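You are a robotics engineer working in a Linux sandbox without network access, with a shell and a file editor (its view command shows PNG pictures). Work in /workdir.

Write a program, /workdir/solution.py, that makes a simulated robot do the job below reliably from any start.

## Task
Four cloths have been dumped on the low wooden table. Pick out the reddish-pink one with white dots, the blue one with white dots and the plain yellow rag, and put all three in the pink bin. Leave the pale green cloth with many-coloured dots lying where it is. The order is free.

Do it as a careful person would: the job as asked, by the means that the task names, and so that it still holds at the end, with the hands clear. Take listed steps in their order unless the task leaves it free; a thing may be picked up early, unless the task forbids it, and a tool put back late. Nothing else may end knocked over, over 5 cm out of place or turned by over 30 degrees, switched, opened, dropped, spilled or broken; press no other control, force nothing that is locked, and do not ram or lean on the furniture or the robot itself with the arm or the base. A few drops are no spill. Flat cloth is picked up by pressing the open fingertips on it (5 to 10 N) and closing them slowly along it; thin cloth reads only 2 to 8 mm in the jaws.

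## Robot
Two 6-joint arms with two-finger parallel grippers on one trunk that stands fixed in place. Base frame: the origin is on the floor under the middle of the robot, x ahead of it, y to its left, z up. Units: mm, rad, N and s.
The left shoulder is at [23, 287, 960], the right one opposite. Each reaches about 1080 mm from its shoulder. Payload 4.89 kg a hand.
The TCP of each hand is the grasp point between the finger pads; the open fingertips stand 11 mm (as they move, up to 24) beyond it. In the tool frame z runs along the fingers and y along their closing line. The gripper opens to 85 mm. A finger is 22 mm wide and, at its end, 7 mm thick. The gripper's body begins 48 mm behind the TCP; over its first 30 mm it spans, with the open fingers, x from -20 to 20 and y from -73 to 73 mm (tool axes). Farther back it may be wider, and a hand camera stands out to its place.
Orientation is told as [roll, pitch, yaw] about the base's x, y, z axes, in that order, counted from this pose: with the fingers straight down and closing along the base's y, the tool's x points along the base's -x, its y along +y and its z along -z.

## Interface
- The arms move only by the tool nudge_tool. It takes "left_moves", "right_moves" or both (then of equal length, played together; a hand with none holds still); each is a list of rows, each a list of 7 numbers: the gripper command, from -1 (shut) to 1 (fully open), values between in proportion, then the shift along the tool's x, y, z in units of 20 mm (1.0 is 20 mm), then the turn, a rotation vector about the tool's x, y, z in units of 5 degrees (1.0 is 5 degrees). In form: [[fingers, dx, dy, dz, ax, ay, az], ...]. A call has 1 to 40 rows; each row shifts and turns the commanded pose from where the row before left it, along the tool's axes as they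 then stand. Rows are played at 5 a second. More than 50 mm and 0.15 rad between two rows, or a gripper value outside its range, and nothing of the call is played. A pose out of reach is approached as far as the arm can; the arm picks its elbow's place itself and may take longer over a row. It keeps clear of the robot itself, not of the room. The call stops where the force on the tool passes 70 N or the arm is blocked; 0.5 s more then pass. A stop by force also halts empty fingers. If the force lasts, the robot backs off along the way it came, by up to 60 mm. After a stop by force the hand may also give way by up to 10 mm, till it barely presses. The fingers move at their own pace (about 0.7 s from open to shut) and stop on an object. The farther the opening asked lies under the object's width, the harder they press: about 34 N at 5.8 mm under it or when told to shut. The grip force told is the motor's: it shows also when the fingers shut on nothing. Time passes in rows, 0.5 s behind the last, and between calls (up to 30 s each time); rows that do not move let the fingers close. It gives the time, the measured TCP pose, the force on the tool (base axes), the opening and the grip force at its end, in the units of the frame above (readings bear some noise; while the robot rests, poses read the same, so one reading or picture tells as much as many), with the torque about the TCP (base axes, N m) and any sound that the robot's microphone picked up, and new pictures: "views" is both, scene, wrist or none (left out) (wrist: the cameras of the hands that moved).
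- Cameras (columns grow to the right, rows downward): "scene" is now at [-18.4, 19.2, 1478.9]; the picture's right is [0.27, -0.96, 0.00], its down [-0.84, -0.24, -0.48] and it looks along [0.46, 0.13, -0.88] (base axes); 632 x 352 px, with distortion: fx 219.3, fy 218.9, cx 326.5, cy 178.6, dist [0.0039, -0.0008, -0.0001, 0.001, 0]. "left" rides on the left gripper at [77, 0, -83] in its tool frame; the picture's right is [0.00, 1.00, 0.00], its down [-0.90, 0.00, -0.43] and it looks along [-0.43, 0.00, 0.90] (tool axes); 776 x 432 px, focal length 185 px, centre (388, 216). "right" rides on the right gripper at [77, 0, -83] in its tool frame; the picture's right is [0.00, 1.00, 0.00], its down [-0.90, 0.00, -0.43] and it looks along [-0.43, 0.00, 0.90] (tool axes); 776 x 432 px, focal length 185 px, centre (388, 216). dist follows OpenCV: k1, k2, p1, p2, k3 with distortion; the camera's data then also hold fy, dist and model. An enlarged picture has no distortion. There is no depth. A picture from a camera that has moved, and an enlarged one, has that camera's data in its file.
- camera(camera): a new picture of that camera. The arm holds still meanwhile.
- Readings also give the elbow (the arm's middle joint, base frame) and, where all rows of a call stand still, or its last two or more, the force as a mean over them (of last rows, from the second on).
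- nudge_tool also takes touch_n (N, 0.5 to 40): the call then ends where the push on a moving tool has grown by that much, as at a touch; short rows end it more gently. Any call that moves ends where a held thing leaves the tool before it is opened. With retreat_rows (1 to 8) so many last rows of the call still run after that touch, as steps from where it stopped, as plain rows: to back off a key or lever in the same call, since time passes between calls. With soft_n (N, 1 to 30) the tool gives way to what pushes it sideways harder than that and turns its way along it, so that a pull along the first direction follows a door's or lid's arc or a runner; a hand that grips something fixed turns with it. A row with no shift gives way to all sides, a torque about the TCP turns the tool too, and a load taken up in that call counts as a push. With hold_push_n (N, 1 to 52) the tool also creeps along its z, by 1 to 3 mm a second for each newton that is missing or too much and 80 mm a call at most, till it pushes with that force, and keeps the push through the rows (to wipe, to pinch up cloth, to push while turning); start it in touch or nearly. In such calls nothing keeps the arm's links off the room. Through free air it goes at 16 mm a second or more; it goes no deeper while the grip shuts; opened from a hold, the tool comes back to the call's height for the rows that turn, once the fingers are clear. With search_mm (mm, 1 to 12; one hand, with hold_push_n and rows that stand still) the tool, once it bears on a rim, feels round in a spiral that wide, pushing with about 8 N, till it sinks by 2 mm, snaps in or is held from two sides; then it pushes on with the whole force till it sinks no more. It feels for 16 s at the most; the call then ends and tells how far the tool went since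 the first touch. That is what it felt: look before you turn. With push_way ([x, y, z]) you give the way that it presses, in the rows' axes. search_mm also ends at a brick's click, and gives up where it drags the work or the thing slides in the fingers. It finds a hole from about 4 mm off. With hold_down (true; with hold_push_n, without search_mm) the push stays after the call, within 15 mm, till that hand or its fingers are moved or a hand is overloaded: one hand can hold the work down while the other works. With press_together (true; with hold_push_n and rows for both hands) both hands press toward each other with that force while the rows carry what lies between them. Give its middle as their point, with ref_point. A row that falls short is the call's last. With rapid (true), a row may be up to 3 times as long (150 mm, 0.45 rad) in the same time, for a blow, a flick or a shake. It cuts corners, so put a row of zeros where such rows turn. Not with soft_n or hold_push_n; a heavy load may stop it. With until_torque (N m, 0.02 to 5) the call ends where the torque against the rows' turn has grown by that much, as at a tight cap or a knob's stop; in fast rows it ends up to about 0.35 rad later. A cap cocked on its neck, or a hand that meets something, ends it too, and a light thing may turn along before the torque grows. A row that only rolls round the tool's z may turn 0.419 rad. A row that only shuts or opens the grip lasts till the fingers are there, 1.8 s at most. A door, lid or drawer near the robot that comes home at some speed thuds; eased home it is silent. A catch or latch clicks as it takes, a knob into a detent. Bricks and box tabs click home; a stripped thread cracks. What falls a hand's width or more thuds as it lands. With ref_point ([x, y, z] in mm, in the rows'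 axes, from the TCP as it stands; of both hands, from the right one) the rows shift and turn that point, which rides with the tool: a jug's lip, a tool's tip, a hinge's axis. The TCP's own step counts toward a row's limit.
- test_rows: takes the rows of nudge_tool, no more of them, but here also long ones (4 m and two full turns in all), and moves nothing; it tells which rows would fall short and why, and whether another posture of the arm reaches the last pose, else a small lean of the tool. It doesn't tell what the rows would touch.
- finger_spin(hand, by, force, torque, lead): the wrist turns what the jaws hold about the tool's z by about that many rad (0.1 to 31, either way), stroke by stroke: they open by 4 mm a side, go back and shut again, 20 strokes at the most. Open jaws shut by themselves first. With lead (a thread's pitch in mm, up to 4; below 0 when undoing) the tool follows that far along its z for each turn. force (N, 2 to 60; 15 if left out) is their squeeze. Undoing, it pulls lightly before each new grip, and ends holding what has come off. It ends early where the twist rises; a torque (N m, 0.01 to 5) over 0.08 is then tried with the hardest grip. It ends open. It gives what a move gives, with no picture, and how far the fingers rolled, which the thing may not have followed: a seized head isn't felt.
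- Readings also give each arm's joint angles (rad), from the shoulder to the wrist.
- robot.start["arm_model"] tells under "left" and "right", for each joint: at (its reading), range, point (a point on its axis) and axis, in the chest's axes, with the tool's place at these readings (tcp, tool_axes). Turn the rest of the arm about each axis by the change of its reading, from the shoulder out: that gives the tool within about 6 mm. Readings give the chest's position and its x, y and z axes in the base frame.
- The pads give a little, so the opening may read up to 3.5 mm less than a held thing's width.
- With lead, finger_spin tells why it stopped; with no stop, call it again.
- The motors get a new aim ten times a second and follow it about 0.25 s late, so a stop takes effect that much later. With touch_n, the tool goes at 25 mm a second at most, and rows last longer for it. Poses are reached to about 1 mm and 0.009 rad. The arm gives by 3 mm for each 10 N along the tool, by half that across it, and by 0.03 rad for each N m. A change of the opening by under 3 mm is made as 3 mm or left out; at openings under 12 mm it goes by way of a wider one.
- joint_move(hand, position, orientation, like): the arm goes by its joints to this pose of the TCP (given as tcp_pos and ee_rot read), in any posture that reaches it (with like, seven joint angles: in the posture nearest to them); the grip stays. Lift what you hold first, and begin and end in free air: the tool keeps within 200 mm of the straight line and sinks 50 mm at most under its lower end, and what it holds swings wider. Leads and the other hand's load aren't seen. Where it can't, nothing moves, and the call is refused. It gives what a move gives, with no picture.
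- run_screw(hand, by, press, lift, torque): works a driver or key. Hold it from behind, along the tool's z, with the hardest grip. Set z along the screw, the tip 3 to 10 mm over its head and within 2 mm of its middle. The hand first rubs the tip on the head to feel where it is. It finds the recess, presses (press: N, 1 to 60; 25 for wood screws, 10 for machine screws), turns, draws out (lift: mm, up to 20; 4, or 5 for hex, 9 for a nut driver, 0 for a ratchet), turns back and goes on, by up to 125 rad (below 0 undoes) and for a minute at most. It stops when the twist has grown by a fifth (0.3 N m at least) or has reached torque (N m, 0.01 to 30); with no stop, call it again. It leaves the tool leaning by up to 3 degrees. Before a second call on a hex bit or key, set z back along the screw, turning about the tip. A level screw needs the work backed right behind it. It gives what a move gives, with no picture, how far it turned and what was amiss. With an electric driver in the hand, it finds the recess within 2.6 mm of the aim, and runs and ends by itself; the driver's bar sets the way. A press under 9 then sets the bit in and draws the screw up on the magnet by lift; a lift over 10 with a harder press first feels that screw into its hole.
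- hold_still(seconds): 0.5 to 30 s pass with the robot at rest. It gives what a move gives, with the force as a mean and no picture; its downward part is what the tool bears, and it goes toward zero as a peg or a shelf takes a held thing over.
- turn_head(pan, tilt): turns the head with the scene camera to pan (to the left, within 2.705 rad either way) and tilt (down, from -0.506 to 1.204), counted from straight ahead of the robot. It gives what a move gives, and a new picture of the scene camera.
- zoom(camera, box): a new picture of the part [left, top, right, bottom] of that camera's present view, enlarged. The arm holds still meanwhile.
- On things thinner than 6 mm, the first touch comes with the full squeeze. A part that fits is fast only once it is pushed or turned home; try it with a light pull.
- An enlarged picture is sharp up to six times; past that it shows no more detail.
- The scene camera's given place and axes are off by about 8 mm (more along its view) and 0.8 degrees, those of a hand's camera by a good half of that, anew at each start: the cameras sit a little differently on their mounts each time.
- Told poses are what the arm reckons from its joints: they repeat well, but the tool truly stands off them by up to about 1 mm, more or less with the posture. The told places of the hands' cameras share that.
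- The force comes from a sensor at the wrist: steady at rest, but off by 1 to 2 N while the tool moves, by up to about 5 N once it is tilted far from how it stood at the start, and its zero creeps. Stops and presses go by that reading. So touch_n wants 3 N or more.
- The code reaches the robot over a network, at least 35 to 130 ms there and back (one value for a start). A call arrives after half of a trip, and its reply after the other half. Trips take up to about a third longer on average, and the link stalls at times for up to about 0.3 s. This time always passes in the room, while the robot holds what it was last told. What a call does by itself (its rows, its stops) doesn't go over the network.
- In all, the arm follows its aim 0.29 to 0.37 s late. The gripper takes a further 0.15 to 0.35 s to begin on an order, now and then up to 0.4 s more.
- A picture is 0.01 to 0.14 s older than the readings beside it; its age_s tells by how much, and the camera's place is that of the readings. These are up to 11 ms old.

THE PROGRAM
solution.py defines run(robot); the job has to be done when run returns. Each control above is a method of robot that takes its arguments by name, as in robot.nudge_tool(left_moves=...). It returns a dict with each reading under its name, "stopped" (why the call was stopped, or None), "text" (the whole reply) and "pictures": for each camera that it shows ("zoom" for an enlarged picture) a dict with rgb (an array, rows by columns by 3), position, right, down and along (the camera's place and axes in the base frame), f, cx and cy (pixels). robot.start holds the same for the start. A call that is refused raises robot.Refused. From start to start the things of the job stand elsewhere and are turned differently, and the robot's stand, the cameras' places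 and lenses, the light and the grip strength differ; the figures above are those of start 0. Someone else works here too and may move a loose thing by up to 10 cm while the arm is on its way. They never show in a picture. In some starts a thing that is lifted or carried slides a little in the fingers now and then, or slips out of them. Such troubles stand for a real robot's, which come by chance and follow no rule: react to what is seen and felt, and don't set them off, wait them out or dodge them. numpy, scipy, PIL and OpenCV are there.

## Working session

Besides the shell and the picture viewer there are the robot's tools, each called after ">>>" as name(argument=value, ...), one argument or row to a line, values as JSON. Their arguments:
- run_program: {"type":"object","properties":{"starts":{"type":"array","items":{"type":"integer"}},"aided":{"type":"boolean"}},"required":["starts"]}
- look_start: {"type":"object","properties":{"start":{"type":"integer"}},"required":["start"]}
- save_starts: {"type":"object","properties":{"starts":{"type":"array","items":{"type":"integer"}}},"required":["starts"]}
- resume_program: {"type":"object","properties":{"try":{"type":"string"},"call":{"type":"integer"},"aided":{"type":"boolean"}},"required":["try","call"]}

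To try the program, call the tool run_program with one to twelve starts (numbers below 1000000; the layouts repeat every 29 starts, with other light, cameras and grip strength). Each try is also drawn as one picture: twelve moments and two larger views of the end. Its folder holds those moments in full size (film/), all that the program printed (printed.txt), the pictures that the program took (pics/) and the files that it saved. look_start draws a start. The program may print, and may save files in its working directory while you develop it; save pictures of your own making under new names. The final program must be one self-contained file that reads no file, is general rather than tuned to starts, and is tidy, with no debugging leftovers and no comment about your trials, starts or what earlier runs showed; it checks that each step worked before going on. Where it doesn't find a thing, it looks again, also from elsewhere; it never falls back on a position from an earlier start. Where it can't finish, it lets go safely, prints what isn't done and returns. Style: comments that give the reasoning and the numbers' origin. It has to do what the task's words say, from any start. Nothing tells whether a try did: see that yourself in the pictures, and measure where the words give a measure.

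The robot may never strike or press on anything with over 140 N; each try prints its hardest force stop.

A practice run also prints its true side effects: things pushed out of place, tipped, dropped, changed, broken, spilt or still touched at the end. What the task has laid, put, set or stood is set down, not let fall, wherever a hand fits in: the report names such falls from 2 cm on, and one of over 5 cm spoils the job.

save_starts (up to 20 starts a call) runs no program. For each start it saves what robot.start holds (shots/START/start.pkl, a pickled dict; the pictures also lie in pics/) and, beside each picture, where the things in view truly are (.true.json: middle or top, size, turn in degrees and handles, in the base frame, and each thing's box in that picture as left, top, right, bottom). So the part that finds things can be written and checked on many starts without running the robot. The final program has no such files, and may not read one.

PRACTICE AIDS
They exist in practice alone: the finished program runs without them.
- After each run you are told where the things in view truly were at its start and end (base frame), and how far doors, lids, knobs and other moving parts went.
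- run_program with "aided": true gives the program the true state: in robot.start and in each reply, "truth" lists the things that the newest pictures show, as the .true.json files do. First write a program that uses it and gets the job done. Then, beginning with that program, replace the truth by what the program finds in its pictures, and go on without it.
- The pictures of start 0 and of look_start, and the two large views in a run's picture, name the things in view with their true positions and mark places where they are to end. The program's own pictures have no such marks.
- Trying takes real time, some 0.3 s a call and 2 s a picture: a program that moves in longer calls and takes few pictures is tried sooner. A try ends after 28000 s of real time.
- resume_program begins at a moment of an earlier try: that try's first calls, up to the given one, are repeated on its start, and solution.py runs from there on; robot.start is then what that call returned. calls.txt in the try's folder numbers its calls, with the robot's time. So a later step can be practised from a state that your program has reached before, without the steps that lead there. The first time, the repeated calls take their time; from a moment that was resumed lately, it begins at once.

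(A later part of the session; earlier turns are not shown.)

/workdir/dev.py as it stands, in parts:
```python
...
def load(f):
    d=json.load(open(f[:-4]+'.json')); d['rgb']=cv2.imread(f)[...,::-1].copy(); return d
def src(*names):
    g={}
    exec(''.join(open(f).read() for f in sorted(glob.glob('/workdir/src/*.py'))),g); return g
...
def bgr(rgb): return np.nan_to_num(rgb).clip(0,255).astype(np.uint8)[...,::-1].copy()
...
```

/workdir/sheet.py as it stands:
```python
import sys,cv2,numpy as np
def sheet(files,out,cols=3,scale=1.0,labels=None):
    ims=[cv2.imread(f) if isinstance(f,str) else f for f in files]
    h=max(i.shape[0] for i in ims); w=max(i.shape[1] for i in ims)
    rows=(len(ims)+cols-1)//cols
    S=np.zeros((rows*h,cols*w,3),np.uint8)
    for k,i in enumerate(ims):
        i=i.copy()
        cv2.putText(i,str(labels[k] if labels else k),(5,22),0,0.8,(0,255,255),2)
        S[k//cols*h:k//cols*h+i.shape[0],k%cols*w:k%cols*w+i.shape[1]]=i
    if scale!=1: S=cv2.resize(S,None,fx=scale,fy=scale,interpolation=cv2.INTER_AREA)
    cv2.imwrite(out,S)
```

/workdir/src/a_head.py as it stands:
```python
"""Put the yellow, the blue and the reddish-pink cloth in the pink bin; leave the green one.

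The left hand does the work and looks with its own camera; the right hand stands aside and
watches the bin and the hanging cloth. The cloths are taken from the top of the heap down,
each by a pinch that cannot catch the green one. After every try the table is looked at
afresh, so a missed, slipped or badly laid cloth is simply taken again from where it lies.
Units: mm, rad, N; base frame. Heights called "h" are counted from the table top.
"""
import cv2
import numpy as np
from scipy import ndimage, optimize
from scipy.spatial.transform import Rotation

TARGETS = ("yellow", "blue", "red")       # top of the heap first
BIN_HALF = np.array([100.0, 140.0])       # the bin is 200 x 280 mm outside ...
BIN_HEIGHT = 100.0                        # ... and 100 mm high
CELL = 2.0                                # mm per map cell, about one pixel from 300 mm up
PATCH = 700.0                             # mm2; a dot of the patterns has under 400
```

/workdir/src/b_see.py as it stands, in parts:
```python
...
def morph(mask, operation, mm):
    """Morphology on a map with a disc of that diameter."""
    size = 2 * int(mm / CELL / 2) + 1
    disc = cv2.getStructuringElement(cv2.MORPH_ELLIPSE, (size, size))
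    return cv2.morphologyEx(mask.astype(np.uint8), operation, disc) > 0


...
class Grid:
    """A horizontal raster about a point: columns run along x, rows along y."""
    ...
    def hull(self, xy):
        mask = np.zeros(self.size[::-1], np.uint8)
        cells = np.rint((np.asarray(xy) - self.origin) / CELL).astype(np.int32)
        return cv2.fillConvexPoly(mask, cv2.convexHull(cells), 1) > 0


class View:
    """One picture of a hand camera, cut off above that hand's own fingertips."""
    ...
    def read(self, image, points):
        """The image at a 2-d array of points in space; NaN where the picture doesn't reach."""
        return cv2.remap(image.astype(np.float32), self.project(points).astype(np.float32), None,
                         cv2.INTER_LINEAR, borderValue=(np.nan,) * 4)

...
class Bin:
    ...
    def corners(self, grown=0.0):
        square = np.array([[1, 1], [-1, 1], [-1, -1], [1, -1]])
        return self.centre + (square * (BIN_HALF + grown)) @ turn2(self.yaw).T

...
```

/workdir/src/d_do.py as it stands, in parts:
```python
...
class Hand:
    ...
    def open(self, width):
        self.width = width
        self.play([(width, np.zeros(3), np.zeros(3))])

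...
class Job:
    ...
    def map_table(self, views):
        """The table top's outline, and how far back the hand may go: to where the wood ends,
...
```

```bash
cd /workdir && cat src/d_do.py src/e_debug.py; cat t3.py dev.py
```

```text
# ---------------------------------------------------------------- moving

class Setback(Exception):
    """This try has failed; look again and start another."""


class Hand:
    """One arm, moved along straight lines in the base frame."""

    def __init__(self, robot, side):
        self.robot, self.side, self.reply, self.width = robot, side, robot.start, OPEN

    def read(self, name):
        return self.reply[f"{self.side}_{name}"]

    @property
    def tcp(self):
        return np.array(self.read("tcp_pos"), float)

    @property
    def axes(self):
        return attitude(*self.read("ee_rot")[::-1])

    def play(self, rows, **options):
        """Play rows of (opening, shift, turn) in mm and rad; tell why they stopped, or None."""
        rows = [[2 * width / OPEN - 1, *(np.asarray(shift) / 20), *(np.degrees(turn) / 5)]
                for width, shift, turn in rows]
        for first in range(0, len(rows), 40):
            moves = np.array(rows[first:first + 40], float).tolist()
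            self.reply = self.robot.nudge_tool(**{self.side + "_moves": moves}, **options)
            if self.reply["stopped"]:
                break
        return self.reply["stopped"]

    def move(self, tcp, axes=None, step=40.0, **options):
        """Go straight there at `step` mm a row; tell why it stopped short, or None."""
        start, way = self.axes, np.asarray(tcp, float) - self.tcp
        turn = np.zeros(3) if axes is None else Rotation.from_matrix(start.T @ axes).as_rotvec()
        count = int(np.ceil(max(np.linalg.norm(way) / step, np.linalg.norm(turn) / 0.13, 1)))
        rows = [(self.width, way @ start @ Rotation.from_rotvec(turn * i / count).as_matrix() / count, turn / count)
                for i in range(count)]
        return self.play(rows, **options)

    def go(self, tcp, axes=None, step=40.0, **options):
        """A move that has to arrive."""
        stopped = self.move(tcp, axes, step, **options)
        if stopped or np.linalg.norm(self.tcp - tcp) > 15:
            raise Setback(stopped or "the hand did not arrive")

    def shut(self, drift, **options):
        """Close slowly, over 1.4 s, going `drift` along the closing line. Each row also sinks a
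        little, which keeps the rows to their time."""
        rows = [(width, [0, drift / 7, 0.2], np.zeros(3)) for width in np.linspace(self.width, 0, 8)[1:]]
        self.width = 0.0
        return self.play(rows + [(0.0, np.zeros(3), np.zeros(3))], **options)

    def open(self, width):
        self.width = width
        self.play([(width, np.zeros(3), np.zeros(3))])

    def holds(self):
        return self.width == 0 and self.read("grip_width") > 1.5    # cloth reads 2 mm or more

    def picture(self):
        return self.robot.camera(camera=self.side)["pictures"][self.side]


# ---------------------------------------------------------------- the job

class Job:
    CLEAR = BIN_HEIGHT + 50    # h of the TCP at which the tips pass 25 mm over the rim
    TRIES = 12                 # three are needed; the rest is for slips and misses

    def __init__(self, robot):
        self.robot = robot
        self.hand, self.watcher = Hand(robot, "left"), Hand(robot, "right")
        self.reach = Reach(robot.start)
        self.mount, self.watcher_mount = np.zeros(6), np.zeros(6)
        self.table = self.grid = self.top = self.box = self.heap = self.back = None
        self.laid = set()
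        self.missed = {name: [] for name in TARGETS}
        self.undone = list(TARGETS)

    # Looking

    def look(self, eye, h, yaw=0.0, pitch=0.0):
        """A view with the camera over `eye` at the height h, or as near to that as the arm's
        reach and the things at the table's back allow."""
        axes = attitude(yaw, pitch)
        tcp = np.append(eye, self.table + h) - axes @ CAMERA
        tcp[0] = min(tcp[0], self.back - 75)
        while not self.reach.allows(tcp, axes):
            tcp[:2] -= 10 * self.reach.outward(tcp)
        self.rise()
        self.hand.go(tcp, axes, step=48)
        return self.view()

    def view(self):
        return View(self.hand.picture(), self.mount)

    def flat(self, view):
        return Flat(view, self.grid, self.table, self.top, self.box)

    def rise(self):
        """Straight up till the hand is clear of the bin and the heap."""
        tcp = self.hand.tcp
        if tcp[2] < self.table + self.CLEAR - 5:
            self.hand.go([tcp[0], tcp[1], self.table + self.CLEAR], step=30)

    def watch_bin(self, views=()):
        """Find the bin anew, with the right hand's camera, which always has all of it in view,
        and any others; tell how far its corners have moved."""
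        side = View(self.watcher.picture(), self.watcher_mount)
        box = find_bin([*views, side], self.table, self.box)
        if box is None:
            raise Setback("the bin is not to be seen")
        moved = np.linalg.norm(box.corners()[:, None] - self.box.corners(), axis=2).min(1).max()
        if views or moved > 15:    # less than that is the side view's own scatter
            self.box = box
        return moved

    def map_table(self, views):
        """The table top's outline, and how far back the hand may go: to where the wood ends,
        at the table's edge or at the foot of what stands there."""
        wood = np.vstack([view.on_level(wood_pixels(view), self.table) for view in views])
        wood = wood[np.linalg.norm(wood - np.median(wood, 0), axis=1) < 1000]
        self.grid = Grid((wood.min(0) + wood.max(0)) / 2, np.ptp(wood, axis=0) / 2 + 150)
        self.top = morph(self.grid.hull(wood), cv2.MORPH_DILATE, 30)
        free = np.zeros_like(self.top)
        for view in views:
            free |= view.read(view.colours["wood"] | view.colours["pink"], self.grid.at(self.table)) > 0.5
        free = morph(free & self.top, cv2.MORPH_OPEN, 10)
        ends = np.where(free, self.grid.xy[..., 0], -np.inf).max(1)
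        self.back = np.percentile(ends[np.isfinite(ends)], 20)

    def survey(self):
        """Find the table, the heap and the bin, and correct the cameras' mounts."""
        # Out of the left arm's way, turned to face the table and the air over it.
        self.watcher.go([600, -440, 870], attitude(0, -0.25, 0.7), step=48)

        # Two views a hand's length apart give the table's height; if not, others are tried.
        home, views = self.hand.tcp, [View(self.robot.start["pictures"]["left"])]
        across = 70 if home[0] < 680 else -70
        for shift in ([across, 60, 0], [0, -150, 40], [across, -90, 40], [0, 150, 40], [across, 200, 40]):
            self.hand.go(home + shift, attitude(), step=48)
            views.append(self.view())
            self.table = table_height(*views[-2:])
            if self.table:
                break
        else:
            raise Setback("no table found")
        self.map_table(views[-2:])

        for eye in (None, *self.overview_eyes()):
            view = views[-1] if eye is None else self.look(eye, 450)
            green = self.flat(view).masks["green"]
            if green.any():
                break
        else:
            raise Setback("the green cloth is not to be seen")
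        spot = self.grid.xy[green].mean(0)
        self.heap = np.array([self.overview_eyes()[0][0], spot[1] - 80])
        views = [self.look(self.heap, 450)]
        self.map_table(views)

        # The wrist's turn shows the mount's error across the tool, its tilt the error along it.
        for offset, yaw, pitch in (([0, -90], 0.6, 0), ([-130, -20], 0, -0.35), ([0, 50], -0.6, 0)):
            views.append(self.look(spot + offset, 310, yaw, pitch))
        found = calibrate(views[2:] + views[:2], self.grid, self.table, self.flat(views[2]).masks["green"])
        if found:
            self.mount, self.table = found
        for view in views:
            view.correct(self.mount)
        self.map_table(views[:1])

        for eye in (self.heap, *self.overview_eyes()):
            view, side = self.look(eye, 450), View(self.watcher.picture())
            self.box = find_bin([view], self.table)
            if self.box:
                break
        else:
            raise Setback("no bin found")
        beside = find_bin([side], self.table, self.box)
        if beside and np.linalg.norm(self.box.centre - beside.centre) < 30:
            self.watcher_mount[:3] = side.told[1] @ np.append(self.box.centre - beside.centre, 0)
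        return view

    def overview_eyes(self):
        """Camera places, 450 mm up, that see the table's whole depth: a little before its middle."""
        top = self.grid.xy[self.top]
        low, high = top.min(0), top.max(0)
        return [np.array([(low[0] + high[0]) / 2 - 50, low[1] + share * (high[1] - low[1])])
                for share in (0.5, 0.8, 0.2)]

    def strays(self, view):
        """Where this view shows wanted cloths outside the bin or over its rim."""
        self.watch_bin([view])
        flat, found = self.flat(view), {}
        over_bin = self.box.outside(view.position[:2]) < 0    # then no outer wall shows
        for name in TARGETS:
            out = largest(patches(flat.masks[name] & ~flat.bin, 200 if over_bin else PATCH))
            if out.any():
                found[name] = self.grid.xy[out].mean(0)
            elif over_bin and flat.masks[name].any():
                self.laid.add(name)
        return found

    def look_in_bin(self):
        """Strays as seen from over the bin. From 450 mm up, its whole rim is in view."""
        return self.strays(self.look(self.box.centre - [30, 0], 450))

    # Handling

    def pick(self, name, spot):
        """Pinch that cloth and lift it till it hangs clear of the rim; tell what hangs there."""
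        hand = self.hand
        hand.width = OPEN
        views = [self.look(spot + offset, 310) for offset in ([-10, -70], [-10, 70], [-70, 0])]
        self.watch_bin(views)
        flats = [self.flat(view) for view in views]
        relief, green = Relief(flats, spot, self.box), green_corners(flats)
        pinch = plan_pinch(name, relief, green, self.box, self.back, self.reach, self.missed[name])
        if pinch is None:
            self.missed[name].append(spot)
            raise Setback(f"no safe pinch on the {name} cloth")
        DEBUG(self, name, relief, green, pinch)

        hand.width = pinch.width
        hand.go([*pinch.xy, self.table + self.CLEAR - 10], attitude(pinch.yaw))
        if self.watch_bin() > 15 or LOG("agree", relief.agreement(self.flat(self.view()), name)) < 0.6:
            raise Setback("something has been moved")

        # Below the rim the hand always feels its way, in case the bin is not where it was.
        if pinch.level is None:
            touched = hand.move([*pinch.xy, self.table + tip(pinch.width) - 12], step=5, touch_n=4)
            if LOG("touch h", hand.tcp[2] - tip(pinch.width) - self.table) > 25 or not touched:
                self.missed[name].append(pinch.xy)
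                raise Setback("the fingertips did not come down on the table")
        else:
            hand.go([*pinch.xy, self.table + pinch.level + tip(0)], step=5, touch_n=5)
        if LOG("agree low", relief.agreement(self.flat(self.view()), name)) < 0.0:
            raise Setback("the cloth has been moved")
        hand.shut(pinch.drift, **({"hold_push_n": 7} if pinch.level is None else {}))
        LOG("shut", hand.reply)

        # Straight up and slowly: a cloth that lies on this one then slides off and stays, while
        # a sideways pull would carry it along.
        low = hand.tcp
        self.missed[name].append(pinch.xy)
        self.carry(low + [0, 0, 70], step=10)
        if green is not None and self.green_came_along(flats):
            hand.go(low + [0, 0, 4], step=5, touch_n=5)
            raise Setback("the green cloth came along")
        self.carry(low + [0, 0, 160], step=12)
        self.carry([low[0], low[1], self.table + 290], step=20)
        while True:
            held, lowest = self.hanging()
            LOG("hang", (held, lowest - self.table, hand.tcp[2] - self.table))
            # The longest that a 300 mm square can hang is 425 mm.
            if lowest > self.box.rim + 25 or hand.tcp[2] > self.box.rim + 450:
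                break
            self.carry(hand.tcp + [0, 0, self.box.rim + 60 - lowest], step=20)
        self.missed[name].pop()
        return held | {name}

    def carry(self, tcp, axes=None, step=25.0, **options):
        self.hand.go(tcp, axes, step, **options)
        LOG("carry", self.hand.reply)
        if not self.hand.holds():
            raise Setback("the jaws are empty")

    def green_came_along(self, before):
        """Whether bare table shows where the green cloth lay, more than 12 mm in from its edge."""
        was = morph(np.any([flat.masks["green"] for flat in before], 0), cv2.MORPH_ERODE, 24)
        now = self.flat(self.view())
        return LOG("green bare", (was & now.masks["bare"] & ~now.bin).sum() * CELL ** 2) > 2 * PATCH

    def hanging(self):
        """The cloths that hang from the hand and their lowest level, seen from the right hand."""
        tcp, picture = self.hand.tcp, self.watcher.picture()
        side = View(picture, self.watcher_mount)
        sight = tcp[:2] - side.position[:2]
        across = np.array([-sight[1], sight[0], 0]) / np.linalg.norm(sight)
        levels = np.arange(tcp[2] + 20, self.box.rim, -CELL)
        screen = (np.arange(-130, 131, CELL)[None, :, None] * across
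                  + np.column_stack([np.tile(tcp[:2], (len(levels), 1)), levels])[:, None])
        pixels = side.project(screen).reshape(-1, 2)
        size = picture["rgb"].shape[1::-1]
        frame = np.clip([pixels.min(0) - 10, pixels.max(0) + 10], 0, size).astype(int)
        if np.ptp(frame, axis=0).min() > 20:
            side = View(self.robot.zoom(camera="right", box=frame.ravel().tolist())["pictures"]["zoom"],
                        self.watcher_mount)
        c = colours(np.nan_to_num(side.read(side.rgb, screen)))
        kinds = {"yellow": c["yellow"], "blue": c["blue"], "red": c["pink"]}
        labels, _ = ndimage.label(morph(morph(np.any(list(kinds.values()), 0), cv2.MORPH_CLOSE, 24),
                                        cv2.MORPH_OPEN, 4))
        at_tips = labels[np.linalg.norm(screen - tcp + [0, 0, 40], axis=2) < 45]
        bundle = np.isin(labels, at_tips[at_tips > 0])
        DEBUG2(side, screen, bundle)
        if not bundle.any():    # not seen: reckon with the longest
            return set(), tcp[2] - 450
        lowest = levels[bundle.any(1)].min()
        if lowest < self.box.rim + 10:    # it goes on below
            return set(), lowest - 30
        return {name for name, mask in kinds.items() if (mask & bundle).sum() * CELL ** 2 > 2 * PATCH}, lowest

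    def put(self, held):
        """Lower the hanging cloth into the bin till it lies folded there, and let go."""
        hand, carry_z = self.hand, self.hand.tcp[2]
        level = 30 + 10 * len(self.laid - held)    # a cloth adds about 10 mm to the soft pile
        for _ in range(4):
            self.watch_bin()
            pose = plan_put(self.box, carry_z, level, self.reach)
            if pose is None:
                break
            tcp, axes = pose
            LOG("put", (tcp, Rotation.from_matrix(axes @ attitude()).as_euler("xyz"), self.box.centre, self.box.yaw))
            self.carry([*tcp[:2], carry_z], axes)
            if LOG("bin moved", self.watch_bin()) > 15:
                continue
            self.carry([*tcp[:2], self.table + self.CLEAR], axes, step=20)
            if LOG("bin moved", self.watch_bin()) <= 15:
                hand.move(tcp, axes, step=5, touch_n=5)
                LOG("down", hand.reply)
                if hand.tcp[2] < tcp[2] + 20 and LOG("bin moved", self.watch_bin()) <= 30:
                    hand.open(RELEASE)
                    self.laid |= held
                    return
            self.carry([*hand.tcp[:2], carry_z])
        raise Setback("the cloth could not be lowered into the bin")

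    def let_go(self):
        """Set down what the hand may hold where it is, then open and rise."""
        hand = self.hand
        if hand.holds() and hand.tcp[2] > self.table + 70:
            hand.move([*hand.tcp[:2], min(hand.tcp[2], self.table + self.CLEAR)], step=20)
            hand.move([*hand.tcp[:2], self.table + 65], step=5, touch_n=5)
        if hand.width == 0:
            hand.open(RELEASE)
        self.rise()

    def search(self):
        """Strays as seen from over the heap, else from over the bin, else from along the table."""
        found = self.strays(self.look(self.heap, 450)) or self.look_in_bin()
        for eye in self.overview_eyes():
            if not found and len(self.laid) < len(TARGETS):
                found = self.strays(self.look(eye, 450))
        return found

    def work(self):
        found = self.strays(self.survey())
        for _ in range(self.TRIES):
            try:
                found = found or self.search()
                self.undone = [name for name in TARGETS if name in found or name not in self.laid]
                if not found:
                    return
                # A cloth that fails again and again waits for the others, which may be in its way.
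                name = min(found, key=lambda name: (len(self.missed[name]) // 2, TARGETS.index(name)))
                LOG("found", found)
                spot, found = found[name], None
                self.laid.discard(name)
                self.put(self.pick(name, spot))
                self.rise()
            except Setback as setback:
                print(f"Trying again: {setback}.")
                self.let_go()
        found = self.search()
        self.undone = [name for name in TARGETS if name in found or name not in self.laid]


def run(robot):
    job = Job(robot)
    try:
        job.work()
    except (Setback, robot.Refused) as trouble:
        print(f"Stopped: {trouble}.")
        if job.table:
            try:
                job.let_go()
            except (Setback, robot.Refused) as trouble:
                print(f"The hand could not be drawn back: {trouble}.")
    if job.undone:
        print("Not done: not seen to be in the bin:", ", ".join(job.undone))
    else:
        print("Done: the three cloths are in the bin.")


_n = [0]
def LOG(tag, value):
    v = value
    if isinstance(v, dict) and "time_s" in v:
        v = (v["time_s"], v["left_tcp_pos"], "F", v["left_wrist_force"][2], "w", v["left_grip_width"], v["left_finger_force"], (v["stopped"] or "")[:90],
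             [l for l in v["text"].split("\n") if not l.startswith(("left", "right", "time", "chest", "head", "stopped"))])
    with np.printoptions(precision=2, suppress=True):
        print("  ", tag, round(float(v), 2) if isinstance(v, (float, np.floating)) else str(v).replace("np.float64", "").replace("array", ""))
    return value
def DEBUG(job, name, relief, green, pinch):
    _n[0] += 1
    print("pinch", name, np.round(pinch.xy), round(np.degrees(pinch.yaw)), pinch.width, pinch.level, round(pinch.drift), "table", round(job.table, 1), "back", round(job.back),
          "green", None if green is None else np.round(green.mean(0)), "bin", np.round(job.box.centre), round(np.degrees(job.box.yaw)))
    COL = {'bare': (30, 70, 110), 'green': (0, 200, 0), 'yellow': (0, 255, 255), 'blue': (255, 80, 0), 'red': (0, 0, 255)}
    o = np.zeros(relief.height.shape + (3,), np.uint8)
    for k, c in COL.items(): o[relief.masks[k]] = c
    hm = cv2.applyColorMap(np.clip((relief.height + 6) * 2.4, 0, 255).astype(np.uint8), cv2.COLORMAP_TURBO)
    out = []
    for im in (o, hm):
        im = cv2.resize(im, None, fx=2, fy=2, interpolation=0)
        px = lambda p: np.round(p - relief.grid.origin).astype(np.int32)
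        if green is not None: cv2.polylines(im, [px(green)], True, (255, 255, 255))
        cv2.polylines(im, [px(job.box.corners())], True, (255, 0, 255))
        A = attitude(pinch.yaw)[:2, :2]
        for s in (-1, 1):
            q = np.array([[-11, 0], [11, 0], [11, 7], [-11, 7]]) * [1, s] + [0, s * pinch.width / 2]
            cv2.fillPoly(im, [px(pinch.xy + q @ A.T)], (255, 255, 255))
        cv2.circle(im, tuple(int(x) for x in px(pinch.xy + pinch.drift * A[:, 1])), 3, (0, 0, 0), -1)
        out.append(im)
    cv2.imwrite(f"plan_{_n[0]:02d}_{name}.png", np.hstack(out))
def DEBUG2(side, screen, bundle):
    _n[0] += 1
    im = np.nan_to_num(side.read(side.rgb, screen)).astype(np.uint8)[..., ::-1]
    cv2.imwrite(f"hang_{_n[0]:02d}.png", np.hstack([im, np.dstack([bundle * 255] * 3).astype(np.uint8)]))
from dev import *
from sheet import sheet
import os
G=src(); globals().update(G)
os.makedirs('tmp',exist_ok=True)
class J: pass
for s in (13,11,8,7):
    f=sorted(glob.glob(f'runs/006_start{s}/pics/*left.png')); f7=sorted(glob.glob(f'runs/007_start{s}/pics/*left.png'))
    st=pickle.load(open(f'shots/{s}/start.pkl','rb'))
    class Rb: start=st
    j=Job(Rb); j.table=455.; V7=[View(load(x)) for x in f7]; j.map_table(V7[2:3])
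    j.mount,j.table=calibrate([V7[4],V7[5],V7[2],V7[3]],j.grid,455.,j.flat(V7[4]).masks['green'])
    V=[View(load(x),j.mount) for x in f]; j.box=find_bin(V[2:],j.table)
    t=time.time(); fl=[j.flat(v) for v in (V[2],V[3],V[5])]; t1=time.time()
    R=Relief(fl,[719,402],j.box); t2=time.time(); gr=green_corners(fl); t3=time.time()
    os.chdir('tmp')
    for n in ('yellow','blue'):
        p=plan_pinch(n,R,gr,j.box,j.back,j.reach,[]); DEBUG(j,n,R,gr,p)
    os.chdir('..')
    print(np.round(np.diff([t,t1,t2,t3,time.time()]),2),vars(j.reach) if s==13 else '')
    tcp,ax=plan_put(j.box,800,30,j.reach); print(np.round(tcp),np.round(Rotation.from_matrix(ax@attitude()).as_euler('xyz'),2))
sheet(sorted(glob.glob('tmp/plan*')),'v/a.jpg',2,0.9)
import json,glob,pickle,time,cv2,numpy as np
def load(f):
    d=json.load(open(f[:-4]+'.json')); d['rgb']=cv2.imread(f)[...,::-1].copy(); return d
def src(*names):
    g={}
    exec(''.join(open(f).read() for f in sorted(glob.glob('/workdir/src/*.py'))),g); return g
COL={'yellow':(0,255,255),'blue':(255,80,0),'red':(0,0,255),'green':(0,200,0),'wood':(30,70,110),'dark':(60,60,60)}
def lab(found):
    o=np.zeros(found['red'].shape+(3,),np.uint8)
    for k in ('dark','wood','green','yellow','blue','red'):
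        if k in found: o[found[k]]=COL[k]
    return o
def bgr(rgb): return np.nan_to_num(rgb).clip(0,255).astype(np.uint8)[...,::-1].copy()
def hm(h): return cv2.applyColorMap(np.clip((h+6)*2.4,0,255).astype(np.uint8),cv2.COLORMAP_TURBO)
```

```bash
cd /workdir && cat > t4.py <<'E'
from dev import *
from sheet import sheet
import os
G=src(); globals().update(G)
outs=[]
for s in (13,11,8,7):
    f7=sorted(glob.glob(f'runs/007_start{s}/pics/*left.png'))
    st=pickle.load(open(f'shots/{s}/start.pkl','rb'))
    class Rb: start=st
    j=Job(Rb); j.table=455.; V7=[View(load(x)) for x in f7]; j.map_table(V7[2:3])
    v=V7[2]
    print(s,j.back,v.position)
    im=bgr(v.read(v.rgb,j.grid.at(455.)))
    im[~j.top]//=3
    c=int((j.back-j.grid.origin[0])/2); im[:,c]=255
    cv2.imwrite(f'tmp/b{s}.png',im[::-1]); outs.append(f'tmp/b{s}.png')
sheet(outs,'v/a.jpg',4,0.8)
E
python3 t4.py
```

```text
13 882.6388162904831 [701.5 306.5 913.1]
11 889.0161782575126 [702.9 305.8 913.9]
8 969.7740428078125 [702.7 303.2 913.5]
7 965.5078691409688 [702.3 302.7 914.2]
```

View /workdir/v/a.jpg

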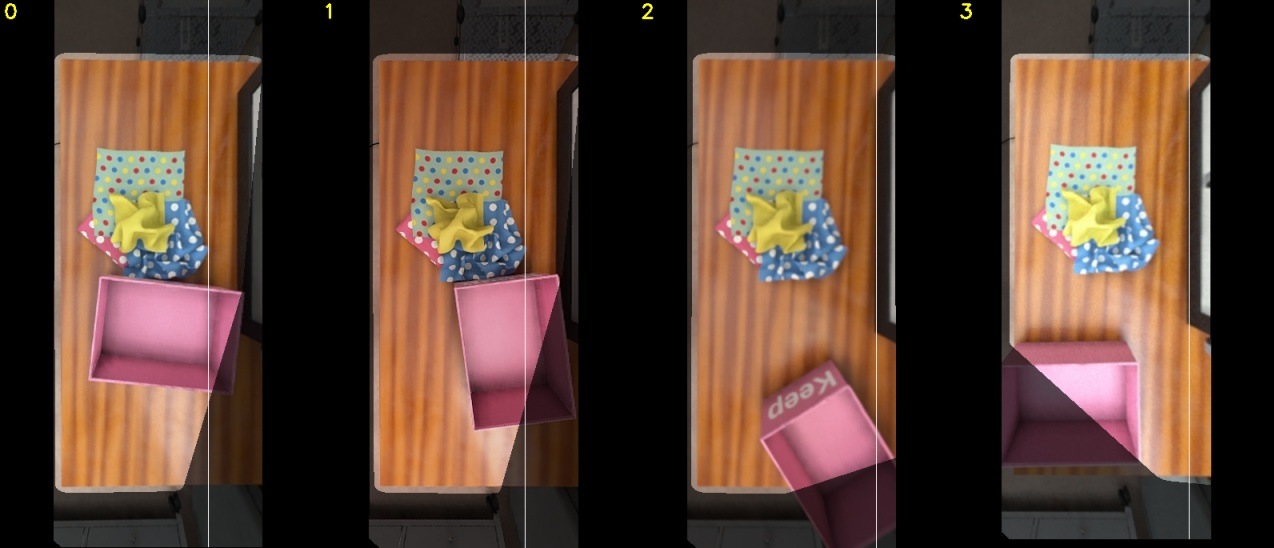

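```bash
cd /workdir && python3 - <<'E'
p='src/d_do.py'; s=open(p).read()
s=s.replace("""        self.grid = Grid((wood.min(0) + wood.max(0)) / 2, np.ptp(wood, axis=0) / 2 + 150)
        self.top = morph(self.grid.hull(wood), cv2.MORPH_DILATE, 30)
""","""        corners = cv2.boxPoints(cv2.minAreaRect(wood.astype(np.float32)))
        self.grid = Grid(corners.mean(0), np.ptp(corners, axis=0) / 2 + 150)
        self.top = morph(self.grid.hull(corners), cv2.MORPH_DILATE, 30)
""")
open(p,'w').write(s)
E
python3 t4.py
```

```text
13 957.2322998046875 [701.5 306.5 913.1]
11 966.402099609375 [702.9 305.8 913.9]
8 969.202880859375 [702.7 303.2 913.5]
7 964.8877563476562 [702.3 302.7 914.2]
```

View /workdir/v/a.jpg

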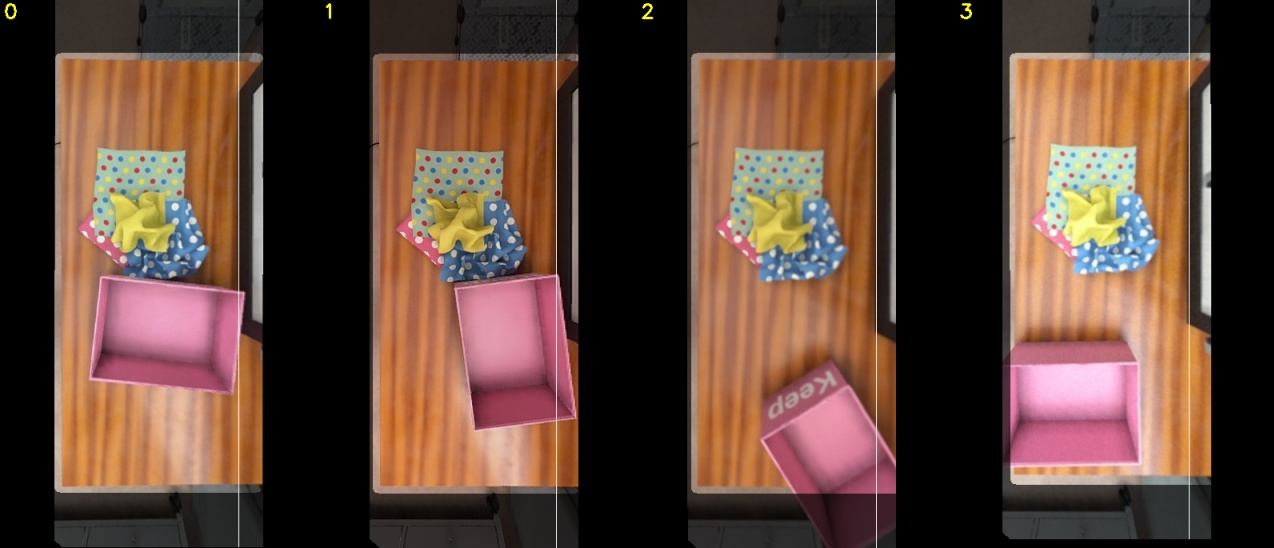

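```bash
cd /workdir && cat > build.sh <<'E'
cd /workdir && cat src/a_head.py src/b_see.py src/c_plan.py src/d_do.py src/e_debug.py > solution.py && python3 -c "import ast;ast.parse(open('solution.py').read())"
E
sh build.sh
```

```text
(no output)
```

>>> run_program(
  starts=[1,13,8,7],
)

```text
start 1: the program ran to its end; ended at 196 s after 132 calls; force stops 0; side effects: none; picture: runs/008_start1/film.png
truly, at the start (base frame, mm): cotton square middle [670.0, 400.0, 458.0], its own corners [[679.0, 292.0, 456.0], [684.0, 297.0, 458.0], [680.0, 299.0, 459.0], [675.0, 299.0, 462.0]], 27% lying open; keep bin middle [696.0, 2.0, 505.0], turned 120.0 degrees; cotton square middle [774.0, 360.0, 471.0], its own corners [[674.0, 460.0, 461.0], [674.0, 264.0, 456.0], [867.0, 340.0, 456.0], [842.0, 465.0, 456.0]], 42% lying open; cleaning rag middle [719.0, 402.0, 491.0], its own corners [[644.0, 476.0, 468.0], [668.0, 340.0, 460.0], [783.0, 340.0, 491.0], [783.0, 482.0, 457.0]], 46% lying open; painting cloth middle [718.0, 478.0, 458.0], its own corners [[833.0, 588.0, 456.0], [615.0, 593.0, 456.0], [608.0, 374.0, 462.0], [825.0, 368.0, 456.0]], 100% lying open; framed picture middle [1031.0, 435.0, 872.0], turned -90.0 degrees
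truly, at the end (base frame, mm): cotton square middle [684.0, -40.0, 491.0], its own corners [[759.0, 3.0, 462.0], [725.0, -2.0, 486.0], [714.0, 27.0, 495.0], [712.0, 28.0, 497.0]], 21% lying open; keep bin middle [696.0, 2.0, 505.0], turned 120.0 degrees; cotton square middle [674.0, -28.0, 476.0], its own corners [[620.0, -59.0, 463.0], [751.0, -75.0, 459.0], [676.0, 58.0, 459.0], [672.0, -48.0, 463.0]], 22% lying open; cleaning rag middle [676.0, -17.0, 463.0], its own corners [[721.0, -47.0, 459.0], [707.0, -57.0, 460.0], [760.0, -39.0, 459.0], [622.0, 59.0, 462.0]], 38% lying open
 bin moved 5.8
   carry (68.2, [690.2, -8.7, 604.3], 'F', 0.9, 'w', 1.9, 24.9, '', [])
   bin moved 5.59
   down (73.0, [688.4, -8.8, 509.0], 'F', -0.1, 'w', 1.9, 24.6, '', [])
Trying again: the bin is not to be seen.
   found {'blue': ([771.75, 357.8 ]), 'red': ([628.21, 360.52])}
pinch blue [784. 314.] -60 68.0 None 30 table 454.8 back 970 green [715. 481.] bin [680. -10.] 119
   agree 0.95
   touch h 1.8
   agree low 1.0
   shut (98.7, [813.1, 327.9, 480.9], 'F', 10.4, 'w', 4.7, 7.9, '', [])
   carry (100.9, [811.0, 327.1, 544.9], 'F', -0.4, 'w', 4.3, 6.9, '', [])
   green bare 0.0
   carry (103.7, [814.1, 328.4, 640.8], 'F', -1.0, 'w', 4.3, 7.0, '', [])
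   carry (105.7, [812.9, 328.3, 745.0], 'F', -1.4, 'w', 4.3, 6.7, '', [])
   hang (set(), (70.17389741471737), (290.1738974147174))
   carry (107.7, [812.9, 328.3, 835.0], 'F', -2.0, 'w', 4.3, 6.7, '', [])
   hang ({'blue'}, (156.17389741471737), (380.1738974147174))
   put (([689.06,  -6.11, 509.61]), ([0.  , 0.  , 0.54]), ([689.06,  -6.11]), (2.1136534696520393))
   carry (111.9, [689.3, -6.1, 835.1], 'F', -0.6, 'w', 4.3, 6.9, '', [])
   bin moved 0.0
   carry (115.3, [689.5, -7.0, 605.1], 'F', -0.1, 'w', 4.3, 7.3, '', [])
Trying again: the bin is not to be seen.
   found {'red': ([649.07, 356.45])}
pinch red [681. 328.] -90 68.0 None 2 table 454.8 back 970 green [717. 478.] bin [692.  -5.] -60
   agree 0.92
   touch h 3.6
   agree low 1.0
   shut (151.2, [683.9, 328.5, 482.7], 'F', 7.2, 'w', 4.0, 30.7, '', [])
   carry (153.6, [682.9, 329.5, 549.5], 'F', -0.6, 'w', 4.0, 31.5, '', [])
   green bare 0.0
   carry (156.2, [684.2, 328.9, 642.0], 'F', -0.8, 'w', 4.0, 30.9, '', [])
   carry (158.1, [684.2, 328.7, 744.9], 'F', -1.2, 'w', 4.0, 30.7, '', [])
   hang (set(), (70.07389741471735), (290.07389741471735))
   carry (160.2, [684.6, 328.8, 834.5], 'F', -1.3, 'w', 4.0, 30.8, '', [])
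   hang (set(), (71.67389741471737), (379.6738974147174))
   carry (162.2, [684.4, 330.0, 923.0], 'F', -0.9, 'w', 4.0, 31.1, '', [])
   hang ({'yellow', 'red'}, (174.17389741471737), (468.1738974147174))
   put (([692.33,  -5.  , 509.61]), ([0.  , 0.  , 0.52]), ([692.33,  -5.  ]), (-1.05))
   carry (166.8, [693.6, -6.0, 924.4], 'F', -1.5, 'w', 4.0, 31.3, '', [])
   bin moved 8.57
   carry (171.0, [692.2, -4.3, 604.7], 'F', -0.4, 'w', 4.0, 30.9, '', [])
   bin moved 5.93
   down (176.1, [692.8, -4.6, 508.4], 'F', 0.5, 'w', 4.0, 30.9, '', [])
Trying again: the bin is not to be seen.
Not done: not seen to be in the bin: yellow

start 13: the program ran to its end; ended at 162 s after 114 calls; force stops 0; side effects: none; picture: runs/008_start13/film.png
truly, at the start (base frame, mm): cotton square middle [670.0, 400.0, 458.0], its own corners [[679.0, 292.0, 456.0], [684.0, 297.0, 457.0], [680.0, 299.0, 459.0], [675.0, 299.0, 462.0]], 27% lying open; keep bin middle [769.0, 165.0, 505.0], turned -96.0 degrees; cotton square middle [774.0, 360.0, 471.0], its own corners [[674.0, 460.0, 461.0], [676.0, 278.0, 456.0], [867.0, 340.0, 456.0], [842.0, 465.0, 456.0]], 41% lying open; cleaning rag middle [719.0, 404.0, 490.0], its own corners [[646.0, 478.0, 464.0], [669.0, 340.0, 460.0], [780.0, 334.0, 487.0], [780.0, 483.0, 457.0]], 45% lying open; painting cloth middle [718.0, 478.0, 458.0], its own corners [[833.0, 588.0, 456.0], [615.0, 593.0, 456.0], [608.0, 374.0, 462.0], [825.0, 369.0, 456.0]], 100% lying open; framed picture middle [1031.0, 435.0, 872.0], turned -90.0 degrees
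truly, at the end (base frame, mm): cotton square middle [720.0, 163.0, 496.0], its own corners [[790.0, 102.0, 488.0], [796.0, 163.0, 493.0], [797.0, 174.0, 498.0], [795.0, 183.0, 507.0]], 18% lying open; keep bin middle [769.0, 165.0, 505.0], turned -96.0 degrees; cotton square middle [756.0, 150.0, 476.0], its own corners [[744.0, 117.0, 460.0], [822.0, 144.0, 459.0], [786.0, 198.0, 464.0], [701.0, 239.0, 459.0]], 28% lying open; framed picture middle [1031.0, 435.0, 872.0], turned -90.0 degrees
'yellow'}, (138.3133393985819), (290.3133393985819))
   put (([764.92, 162.98, 509.87]), ([ 0.  ,  0.  , -0.11]), ([764.92, 162.98]), (1.463969591968877))
   carry (56.7, [765.4, 162.9, 745.6], 'F', 0.1, 'w', 2.1, 20.9, '', [])
   bin moved 3.37
   carry (59.1, [765.1, 164.2, 604.7], 'F', 0.2, 'w', 2.1, 21.5, '', [])
   bin moved 3.37
   down (63.8, [764.7, 162.7, 509.6], 'F', 0.3, 'w', 2.1, 20.6, '', [])
   bin moved 3.37
   found {'blue': ([773.98, 365.8 ]), 'red': ([629.66, 361.11])}
pinch blue [786. 330.] -90 68.0 None 2 table 455.1 back 966 green [716. 481.] bin [765. 163.] 84
   agree 0.97
   touch h 2.14
   agree low 0.86
   shut (89.8, [788.7, 329.4, 481.5], 'F', 7.7, 'w', 4.5, 30.6, '', [])
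   carry (92.0, [786.6, 329.0, 548.0], 'F', -0.8, 'w', 4.5, 31.1, '', [])
   green bare 0.0
   carry (94.4, [789.2, 329.1, 642.0], 'F', -0.3, 'w', 4.5, 31.5, '', [])
   carry (96.4, [789.7, 329.7, 744.6], 'F', -0.5, 'w', 4.5, 30.9, '', [])
   hang ({'blue'}, (125.51333939858193), (289.51333939858193))
   put (([765.46, 162.72, 519.87]), ([ 0.  ,  0.  , -0.11]), ([765.46, 162.72]), (1.463969591968877))
   carry (99.8, [765.9, 162.6, 745.0], 'F', -0.5, 'w', 4.5, 30.5, '', [])
   bin moved 4.23
   carry (102.1, [765.0, 163.0, 604.5], 'F', -0.3, 'w', 4.5, 31.2, '', [])
   bin moved 3.41
   down (106.4, [765.3, 162.5, 519.6], 'F', 0.0, 'w', 4.5, 30.5, '', [])
   bin moved 3.43
   found {'red': ([649.99, 357.92])}
pinch red [658. 330.] -90 68.0 None 3 table 455.1 back 966 green [718. 479.] bin [766. 163.] 84
   agree 0.95
   touch h 4.24
   agree low 0.9
   shut (133.2, [662.2, 330.0, 483.1], 'F', 6.8, 'w', 3.6, 30.9, '', [])
   carry (135.4, [660.4, 329.3, 549.5], 'F', -0.7, 'w', 3.6, 30.3, '', [])
   green bare 0.0
   carry (137.8, [662.5, 329.9, 643.3], 'F', -0.7, 'w', 3.6, 30.6, '', [])
   carry (139.8, [662.6, 329.6, 745.4], 'F', -0.9, 'w', 3.6, 31.2, '', [])
   hang (set(), (70.31333939858189), (290.3133393985819))
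   carry (141.7, [663.0, 329.5, 834.8], 'F', -0.6, 'w', 3.6, 31.1, '', [])
   hang ({'red'}, (127.71333939858187), (379.71333939858187))
   put (([766.07, 162.62, 529.87]), ([ 0.  ,  0.  , -0.11]), ([766.07, 162.62]), (1.4636534696520394))
   carry (145.1, [765.8, 162.0, 834.5], 'F', -0.4, 'w', 3.6, 30.5, '', [])
   bin moved 4.38
   carry (148.4, [766.6, 162.9, 604.7], 'F', -0.2, 'w', 3.6, 31.2, '', [])
   bin moved 4.32
   down (152.3, [766.4, 162.3, 530.2], 'F', 0.2, 'w', 3.6, 30.9, '', [])
   bin moved 4.69
Done: the three cloths are in the bin.

start 8: the program ran to its end; ended at 166 s after 117 calls; force stops 0; side effects: none; picture: runs/008_start8/film.png
truly, at the start (base frame, mm): cotton square middle [670.0, 400.0, 458.0], its own corners [[679.0, 292.0, 456.0], [684.0, 297.0, 458.0], [680.0, 299.0, 459.0], [675.0, 299.0, 462.0]], 27% lying open; keep bin middle [846.0, -102.0, 505.0], turned -148.0 degrees; cotton square middle [774.0, 360.0, 471.0], its own corners [[673.0, 461.0, 461.0], [674.0, 264.0, 456.0], [867.0, 341.0, 456.0], [842.0, 465.0, 456.0]], 42% lying open; cleaning rag middle [719.0, 402.0, 491.0], its own corners [[644.0, 476.0, 468.0], [668.0, 341.0, 460.0], [783.0, 340.0, 491.0], [783.0, 482.0, 457.0]], 46% lying open; framed picture middle [1031.0, 435.0, 872.0], turned -90.0 degrees
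truly, at the end (base frame, mm): cotton square middle [886.0, -99.0, 491.0], its own corners [[857.0, -144.0, 461.0], [844.0, -148.0, 484.0], [837.0, -148.0, 492.0], [837.0, -153.0, 494.0]], 17% lying open; keep bin middle [846.0, -102.0, 505.0], turned -148.0 degrees; cotton square middle [839.0, -75.0, 478.0], its own corners [[793.0, -33.0, 465.0], [769.0, -101.0, 473.0], [851.0, -142.0, 462.0], [896.0, -80.0, 459.0]], 23% lying open; cleaning rag middle [805.0, -85.0, 467.0], its own corners [[835.0, -151.0, 460.0], [786.0, -156.0, 464.0], [876.0, -38.0, 459.0], [828.0, -52.0, 459.0]], 28% lying open
51526656), (326.43522351526656))
   put (([825.97, -93.6 , 520.35]), ([-0.18, -0.09,  0.54]), ([ 842.52, -104.7 ]), (3.6776230616209147))
   carry (58.0, [824.4, -93.7, 781.0], 'F', -1.5, 'w', 1.9, 35.3, '', [])
   bin moved 8.69
   carry (60.7, [826.4, -93.6, 604.3], 'F', -0.9, 'w', 1.9, 35.5, '', [])
   bin moved 7.26
   down (65.0, [826.5, -92.9, 521.1], 'F', -0.9, 'w', 1.9, 35.0, '', [])
   bin moved 8.03
   found {'blue': ([770.78, 361.6 ]), 'red': ([628.48, 363.58])}
pinch blue [779. 318.] 60 68.0 None 27 table 454.1 back 967 green [717. 482.] bin [ 842. -106.] 30
   agree 0.94
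   touch h 3.06
   agree low 0.82
   shut (91.2, [755.4, 331.2, 481.2], 'F', 7.3, 'w', 5.1, 25.8, '', [])
   carry (93.6, [754.4, 332.0, 546.7], 'F', -0.8, 'w', 4.5, 42.6, '', [])
   green bare 0.0
   carry (96.0, [755.0, 331.0, 641.2], 'F', -1.0, 'w', 4.5, 43.3, '', [])
   carry (98.0, [756.1, 330.8, 743.5], 'F', -0.9, 'w', 4.5, 42.4, '', [])
   hang ({'blue'}, (113.43522351526656), (289.43522351526656))
   carry (100.5, [756.1, 330.7, 789.2], 'F', -0.8, 'w', 4.5, 42.7, '', [])
   hang ({'blue'}, (157.1352235152666), (335.1352235152666))
   put (([825.8 , -94.62, 518.35]), ([-0.18, -0.09,  0.54]), ([ 842.33, -105.73]), (0.5282553062545912))
   carry (105.2, [826.6, -94.4, 788.6], 'F', -1.7, 'w', 4.5, 42.7, '', [])
   bin moved 8.83
   carry (108.1, [826.3, -95.1, 603.9], 'F', -1.8, 'w', 4.5, 42.9, '', [])
   bin moved 7.81
   down (112.9, [826.5, -94.0, 517.5], 'F', -1.7, 'w', 4.5, 43.1, '', [])
   bin moved 8.83
   found {'red': ([650. , 359.6])}
pinch red [674. 320.] 60 68.0 None 27 table 454.1 back 967 green [718. 479.] bin [ 843. -105.] 31
   agree 0.95
   touch h 4.76
   agree low 1.0
   shut (138.3, [652.2, 331.9, 482.9], 'F', 12.2, 'w', 6.7, 11.5, '', [])
   carry (140.4, [649.3, 332.0, 546.9], 'F', -0.8, 'w', 6.4, 8.9, '', [])
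   green bare 0.0
   carry (143.1, [652.7, 331.7, 642.9], 'F', -1.2, 'w', 6.4, 9.6, '', [])
   carry (145.1, [652.4, 331.6, 744.5], 'F', -1.4, 'w', 6.4, 9.5, '', [])
   hang ({'red'}, (164.43522351526656), (290.43522351526656))
   put (([ 836.55, -101.08,  527.74]), ([-0.27, -0.13,  0.55]), ([ 842.63, -105.17]), (0.5353981633974483))
   carry (150.0, [837.3, -100.6, 742.9], 'F', -2.0, 'w', 6.1, 8.2, '', [])
   bin moved 8.63
   carry (152.3, [837.4, -101.2, 604.8], 'F', -2.4, 'w', 6.1, 8.1, '', [])
   bin moved 6.09
   down (156.4, [837.3, -101.7, 527.1], 'F', -1.9, 'w', 6.1, 8.7, '', [])
   bin moved 6.83
Done: the three cloths are in the bin.

start 7: the program ran to its end; ended at 163 s after 120 calls; force stops 0; side effects: none; picture: runs/008_start7/film.png
truly, at the start (base frame, mm): cotton square middle [670.0, 400.0, 458.0], its own corners [[679.0, 292.0, 456.0], [684.0, 297.0, 458.0], [680.0, 299.0, 459.0], [675.0, 299.0, 462.0]], 27% lying open; keep bin middle [673.0, -11.0, 505.0], turned 91.0 degrees; cotton square middle [774.0, 360.0, 471.0], its own corners [[674.0, 460.0, 461.0], [674.0, 264.0, 456.0], [867.0, 340.0, 456.0], [842.0, 465.0, 456.0]], 42% lying open; cleaning rag middle [719.0, 402.0, 491.0], its own corners [[644.0, 476.0, 468.0], [668.0, 340.0, 460.0], [783.0, 340.0, 491.0], [783.0, 482.0, 457.0]], 46% lying open; painting cloth middle [718.0, 478.0, 458.0], its own corners [[833.0, 588.0, 456.0], [615.0, 593.0, 456.0], [608.0, 374.0, 462.0], [825.0, 368.0, 456.0]], 100% lying open
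truly, at the end (base frame, mm): cotton square middle [706.0, 5.0, 499.0], its own corners [[601.0, -34.0, 485.0], [648.0, -24.0, 490.0], [641.0, -14.0, 496.0], [635.0, -14.0, 505.0]], 22% lying open; keep bin middle [673.0, -11.0, 505.0], turned 91.0 degrees; cotton square middle [689.0, 5.0, 479.0], its own corners [[654.0, 12.0, 485.0], [620.0, 4.0, 486.0], [683.0, -64.0, 460.0], [744.0, -23.0, 459.0]], 21% lying open; cleaning rag middle [650.0, 4.0, 467.0], its own corners [[595.0, -37.0, 460.0], [664.0, -63.0, 464.0], [719.0, -53.0, 459.0], [643.0, 19.0, 462.0]], 35% lying open
4.54
   carry (57.8, [671.7, -5.2, 605.6], 'F', 0.4, 'w', 2.0, 34.2, '', [])
   bin moved 5.32
   down (62.5, [671.6, -5.1, 511.2], 'F', 1.0, 'w', 2.0, 33.9, '', [])
   bin moved 5.17
   found {'blue': ([772.24, 361.69]), 'red': ([632.13, 364.41])}
pinch blue [788. 318.] 60 68.0 None 27 table 455.9 back 967 green [719. 480.] bin [674.  -7.] 92
   agree 0.92
   touch h 1.35
   agree low 0.76
   shut (86.5, [765.4, 331.3, 481.7], 'F', 8.2, 'w', 5.0, 21.9, '', [])
   carry (88.9, [763.8, 331.1, 547.2], 'F', -0.5, 'w', 4.3, 21.9, '', [])
   green bare 0.0
   carry (91.3, [764.9, 331.6, 641.8], 'F', -0.4, 'w', 4.3, 22.3, '', [])
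   carry (93.3, [765.2, 331.4, 744.9], 'F', 0.1, 'w', 4.3, 21.9, '', [])
   hang (set(), (71.01984738180073), (289.01984738180073))
   carry (95.2, [765.3, 331.5, 834.5], 'F', 0.0, 'w', 4.3, 21.3, '', [])
   hang ({'blue'}, (186.61984738180075), (378.61984738180075))
   put (([673.89,  -7.19, 520.66]), ([0.  , 0.  , 0.03]), ([673.89,  -7.19]), (1.599367755366325))
   carry (99.4, [674.1, -7.3, 834.2], 'F', 0.2, 'w', 4.3, 22.2, '', [])
   bin moved 5.12
   carry (102.7, [673.2, -6.6, 606.6], 'F', 0.4, 'w', 4.3, 21.9, '', [])
   bin moved 5.49
   down (107.2, [674.5, -6.4, 520.3], 'F', 0.6, 'w', 4.3, 21.5, '', [])
   bin moved 4.44
   found {'red': ([653.52, 359.92])}
pinch red [678. 328.] 75 68.0 None 14 table 455.9 back 967 green [719. 477.] bin [670.  -7.] 91
   agree 0.86
   touch h 3.55
   agree low 0.82
   shut (131.2, [665.1, 330.7, 483.5], 'F', 5.8, 'w', 6.3, 11.9, '', [])
   carry (133.3, [663.6, 331.0, 551.3], 'F', 0.3, 'w', 6.3, 11.3, '', [])
   green bare 0.0
   carry (135.8, [665.4, 331.1, 643.2], 'F', -0.6, 'w', 6.3, 11.0, '', [])
   carry (137.8, [665.0, 330.7, 745.5], 'F', -0.9, 'w', 6.3, 11.0, '', [])
   hang (set(), (71.61984738180075), (289.61984738180075))
   carry (139.7, [664.6, 330.9, 834.2], 'F', -0.4, 'w', 6.3, 11.6, '', [])
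   hang (set(), (70.3198473818008), (378.3198473818008))
   carry (141.6, [664.9, 330.8, 923.6], 'F', -0.7, 'w', 6.3, 11.7, '', [])
   hang ({'red'}, (195.71984738180078), (467.7198473818008))
   put (([669.9 ,  -7.46, 530.66]), ([0.  , 0.  , 0.02]), ([669.9 ,  -7.46]), (1.5925410205403057))
   carry (145.5, [669.1, -7.1, 924.2], 'F', 0.3, 'w', 5.3, 8.0, '', [])
   bin moved 3.78
   carry (149.6, [668.0, -7.0, 606.3], 'F', 0.4, 'w', 5.3, 7.4, '', [])
   bin moved 2.63
   down (153.7, [669.6, -7.2, 530.7], 'F', 0.8, 'w', 5.3, 7.8, '', [])
   bin moved 1.0
Done: the three cloths are in the bin.
```

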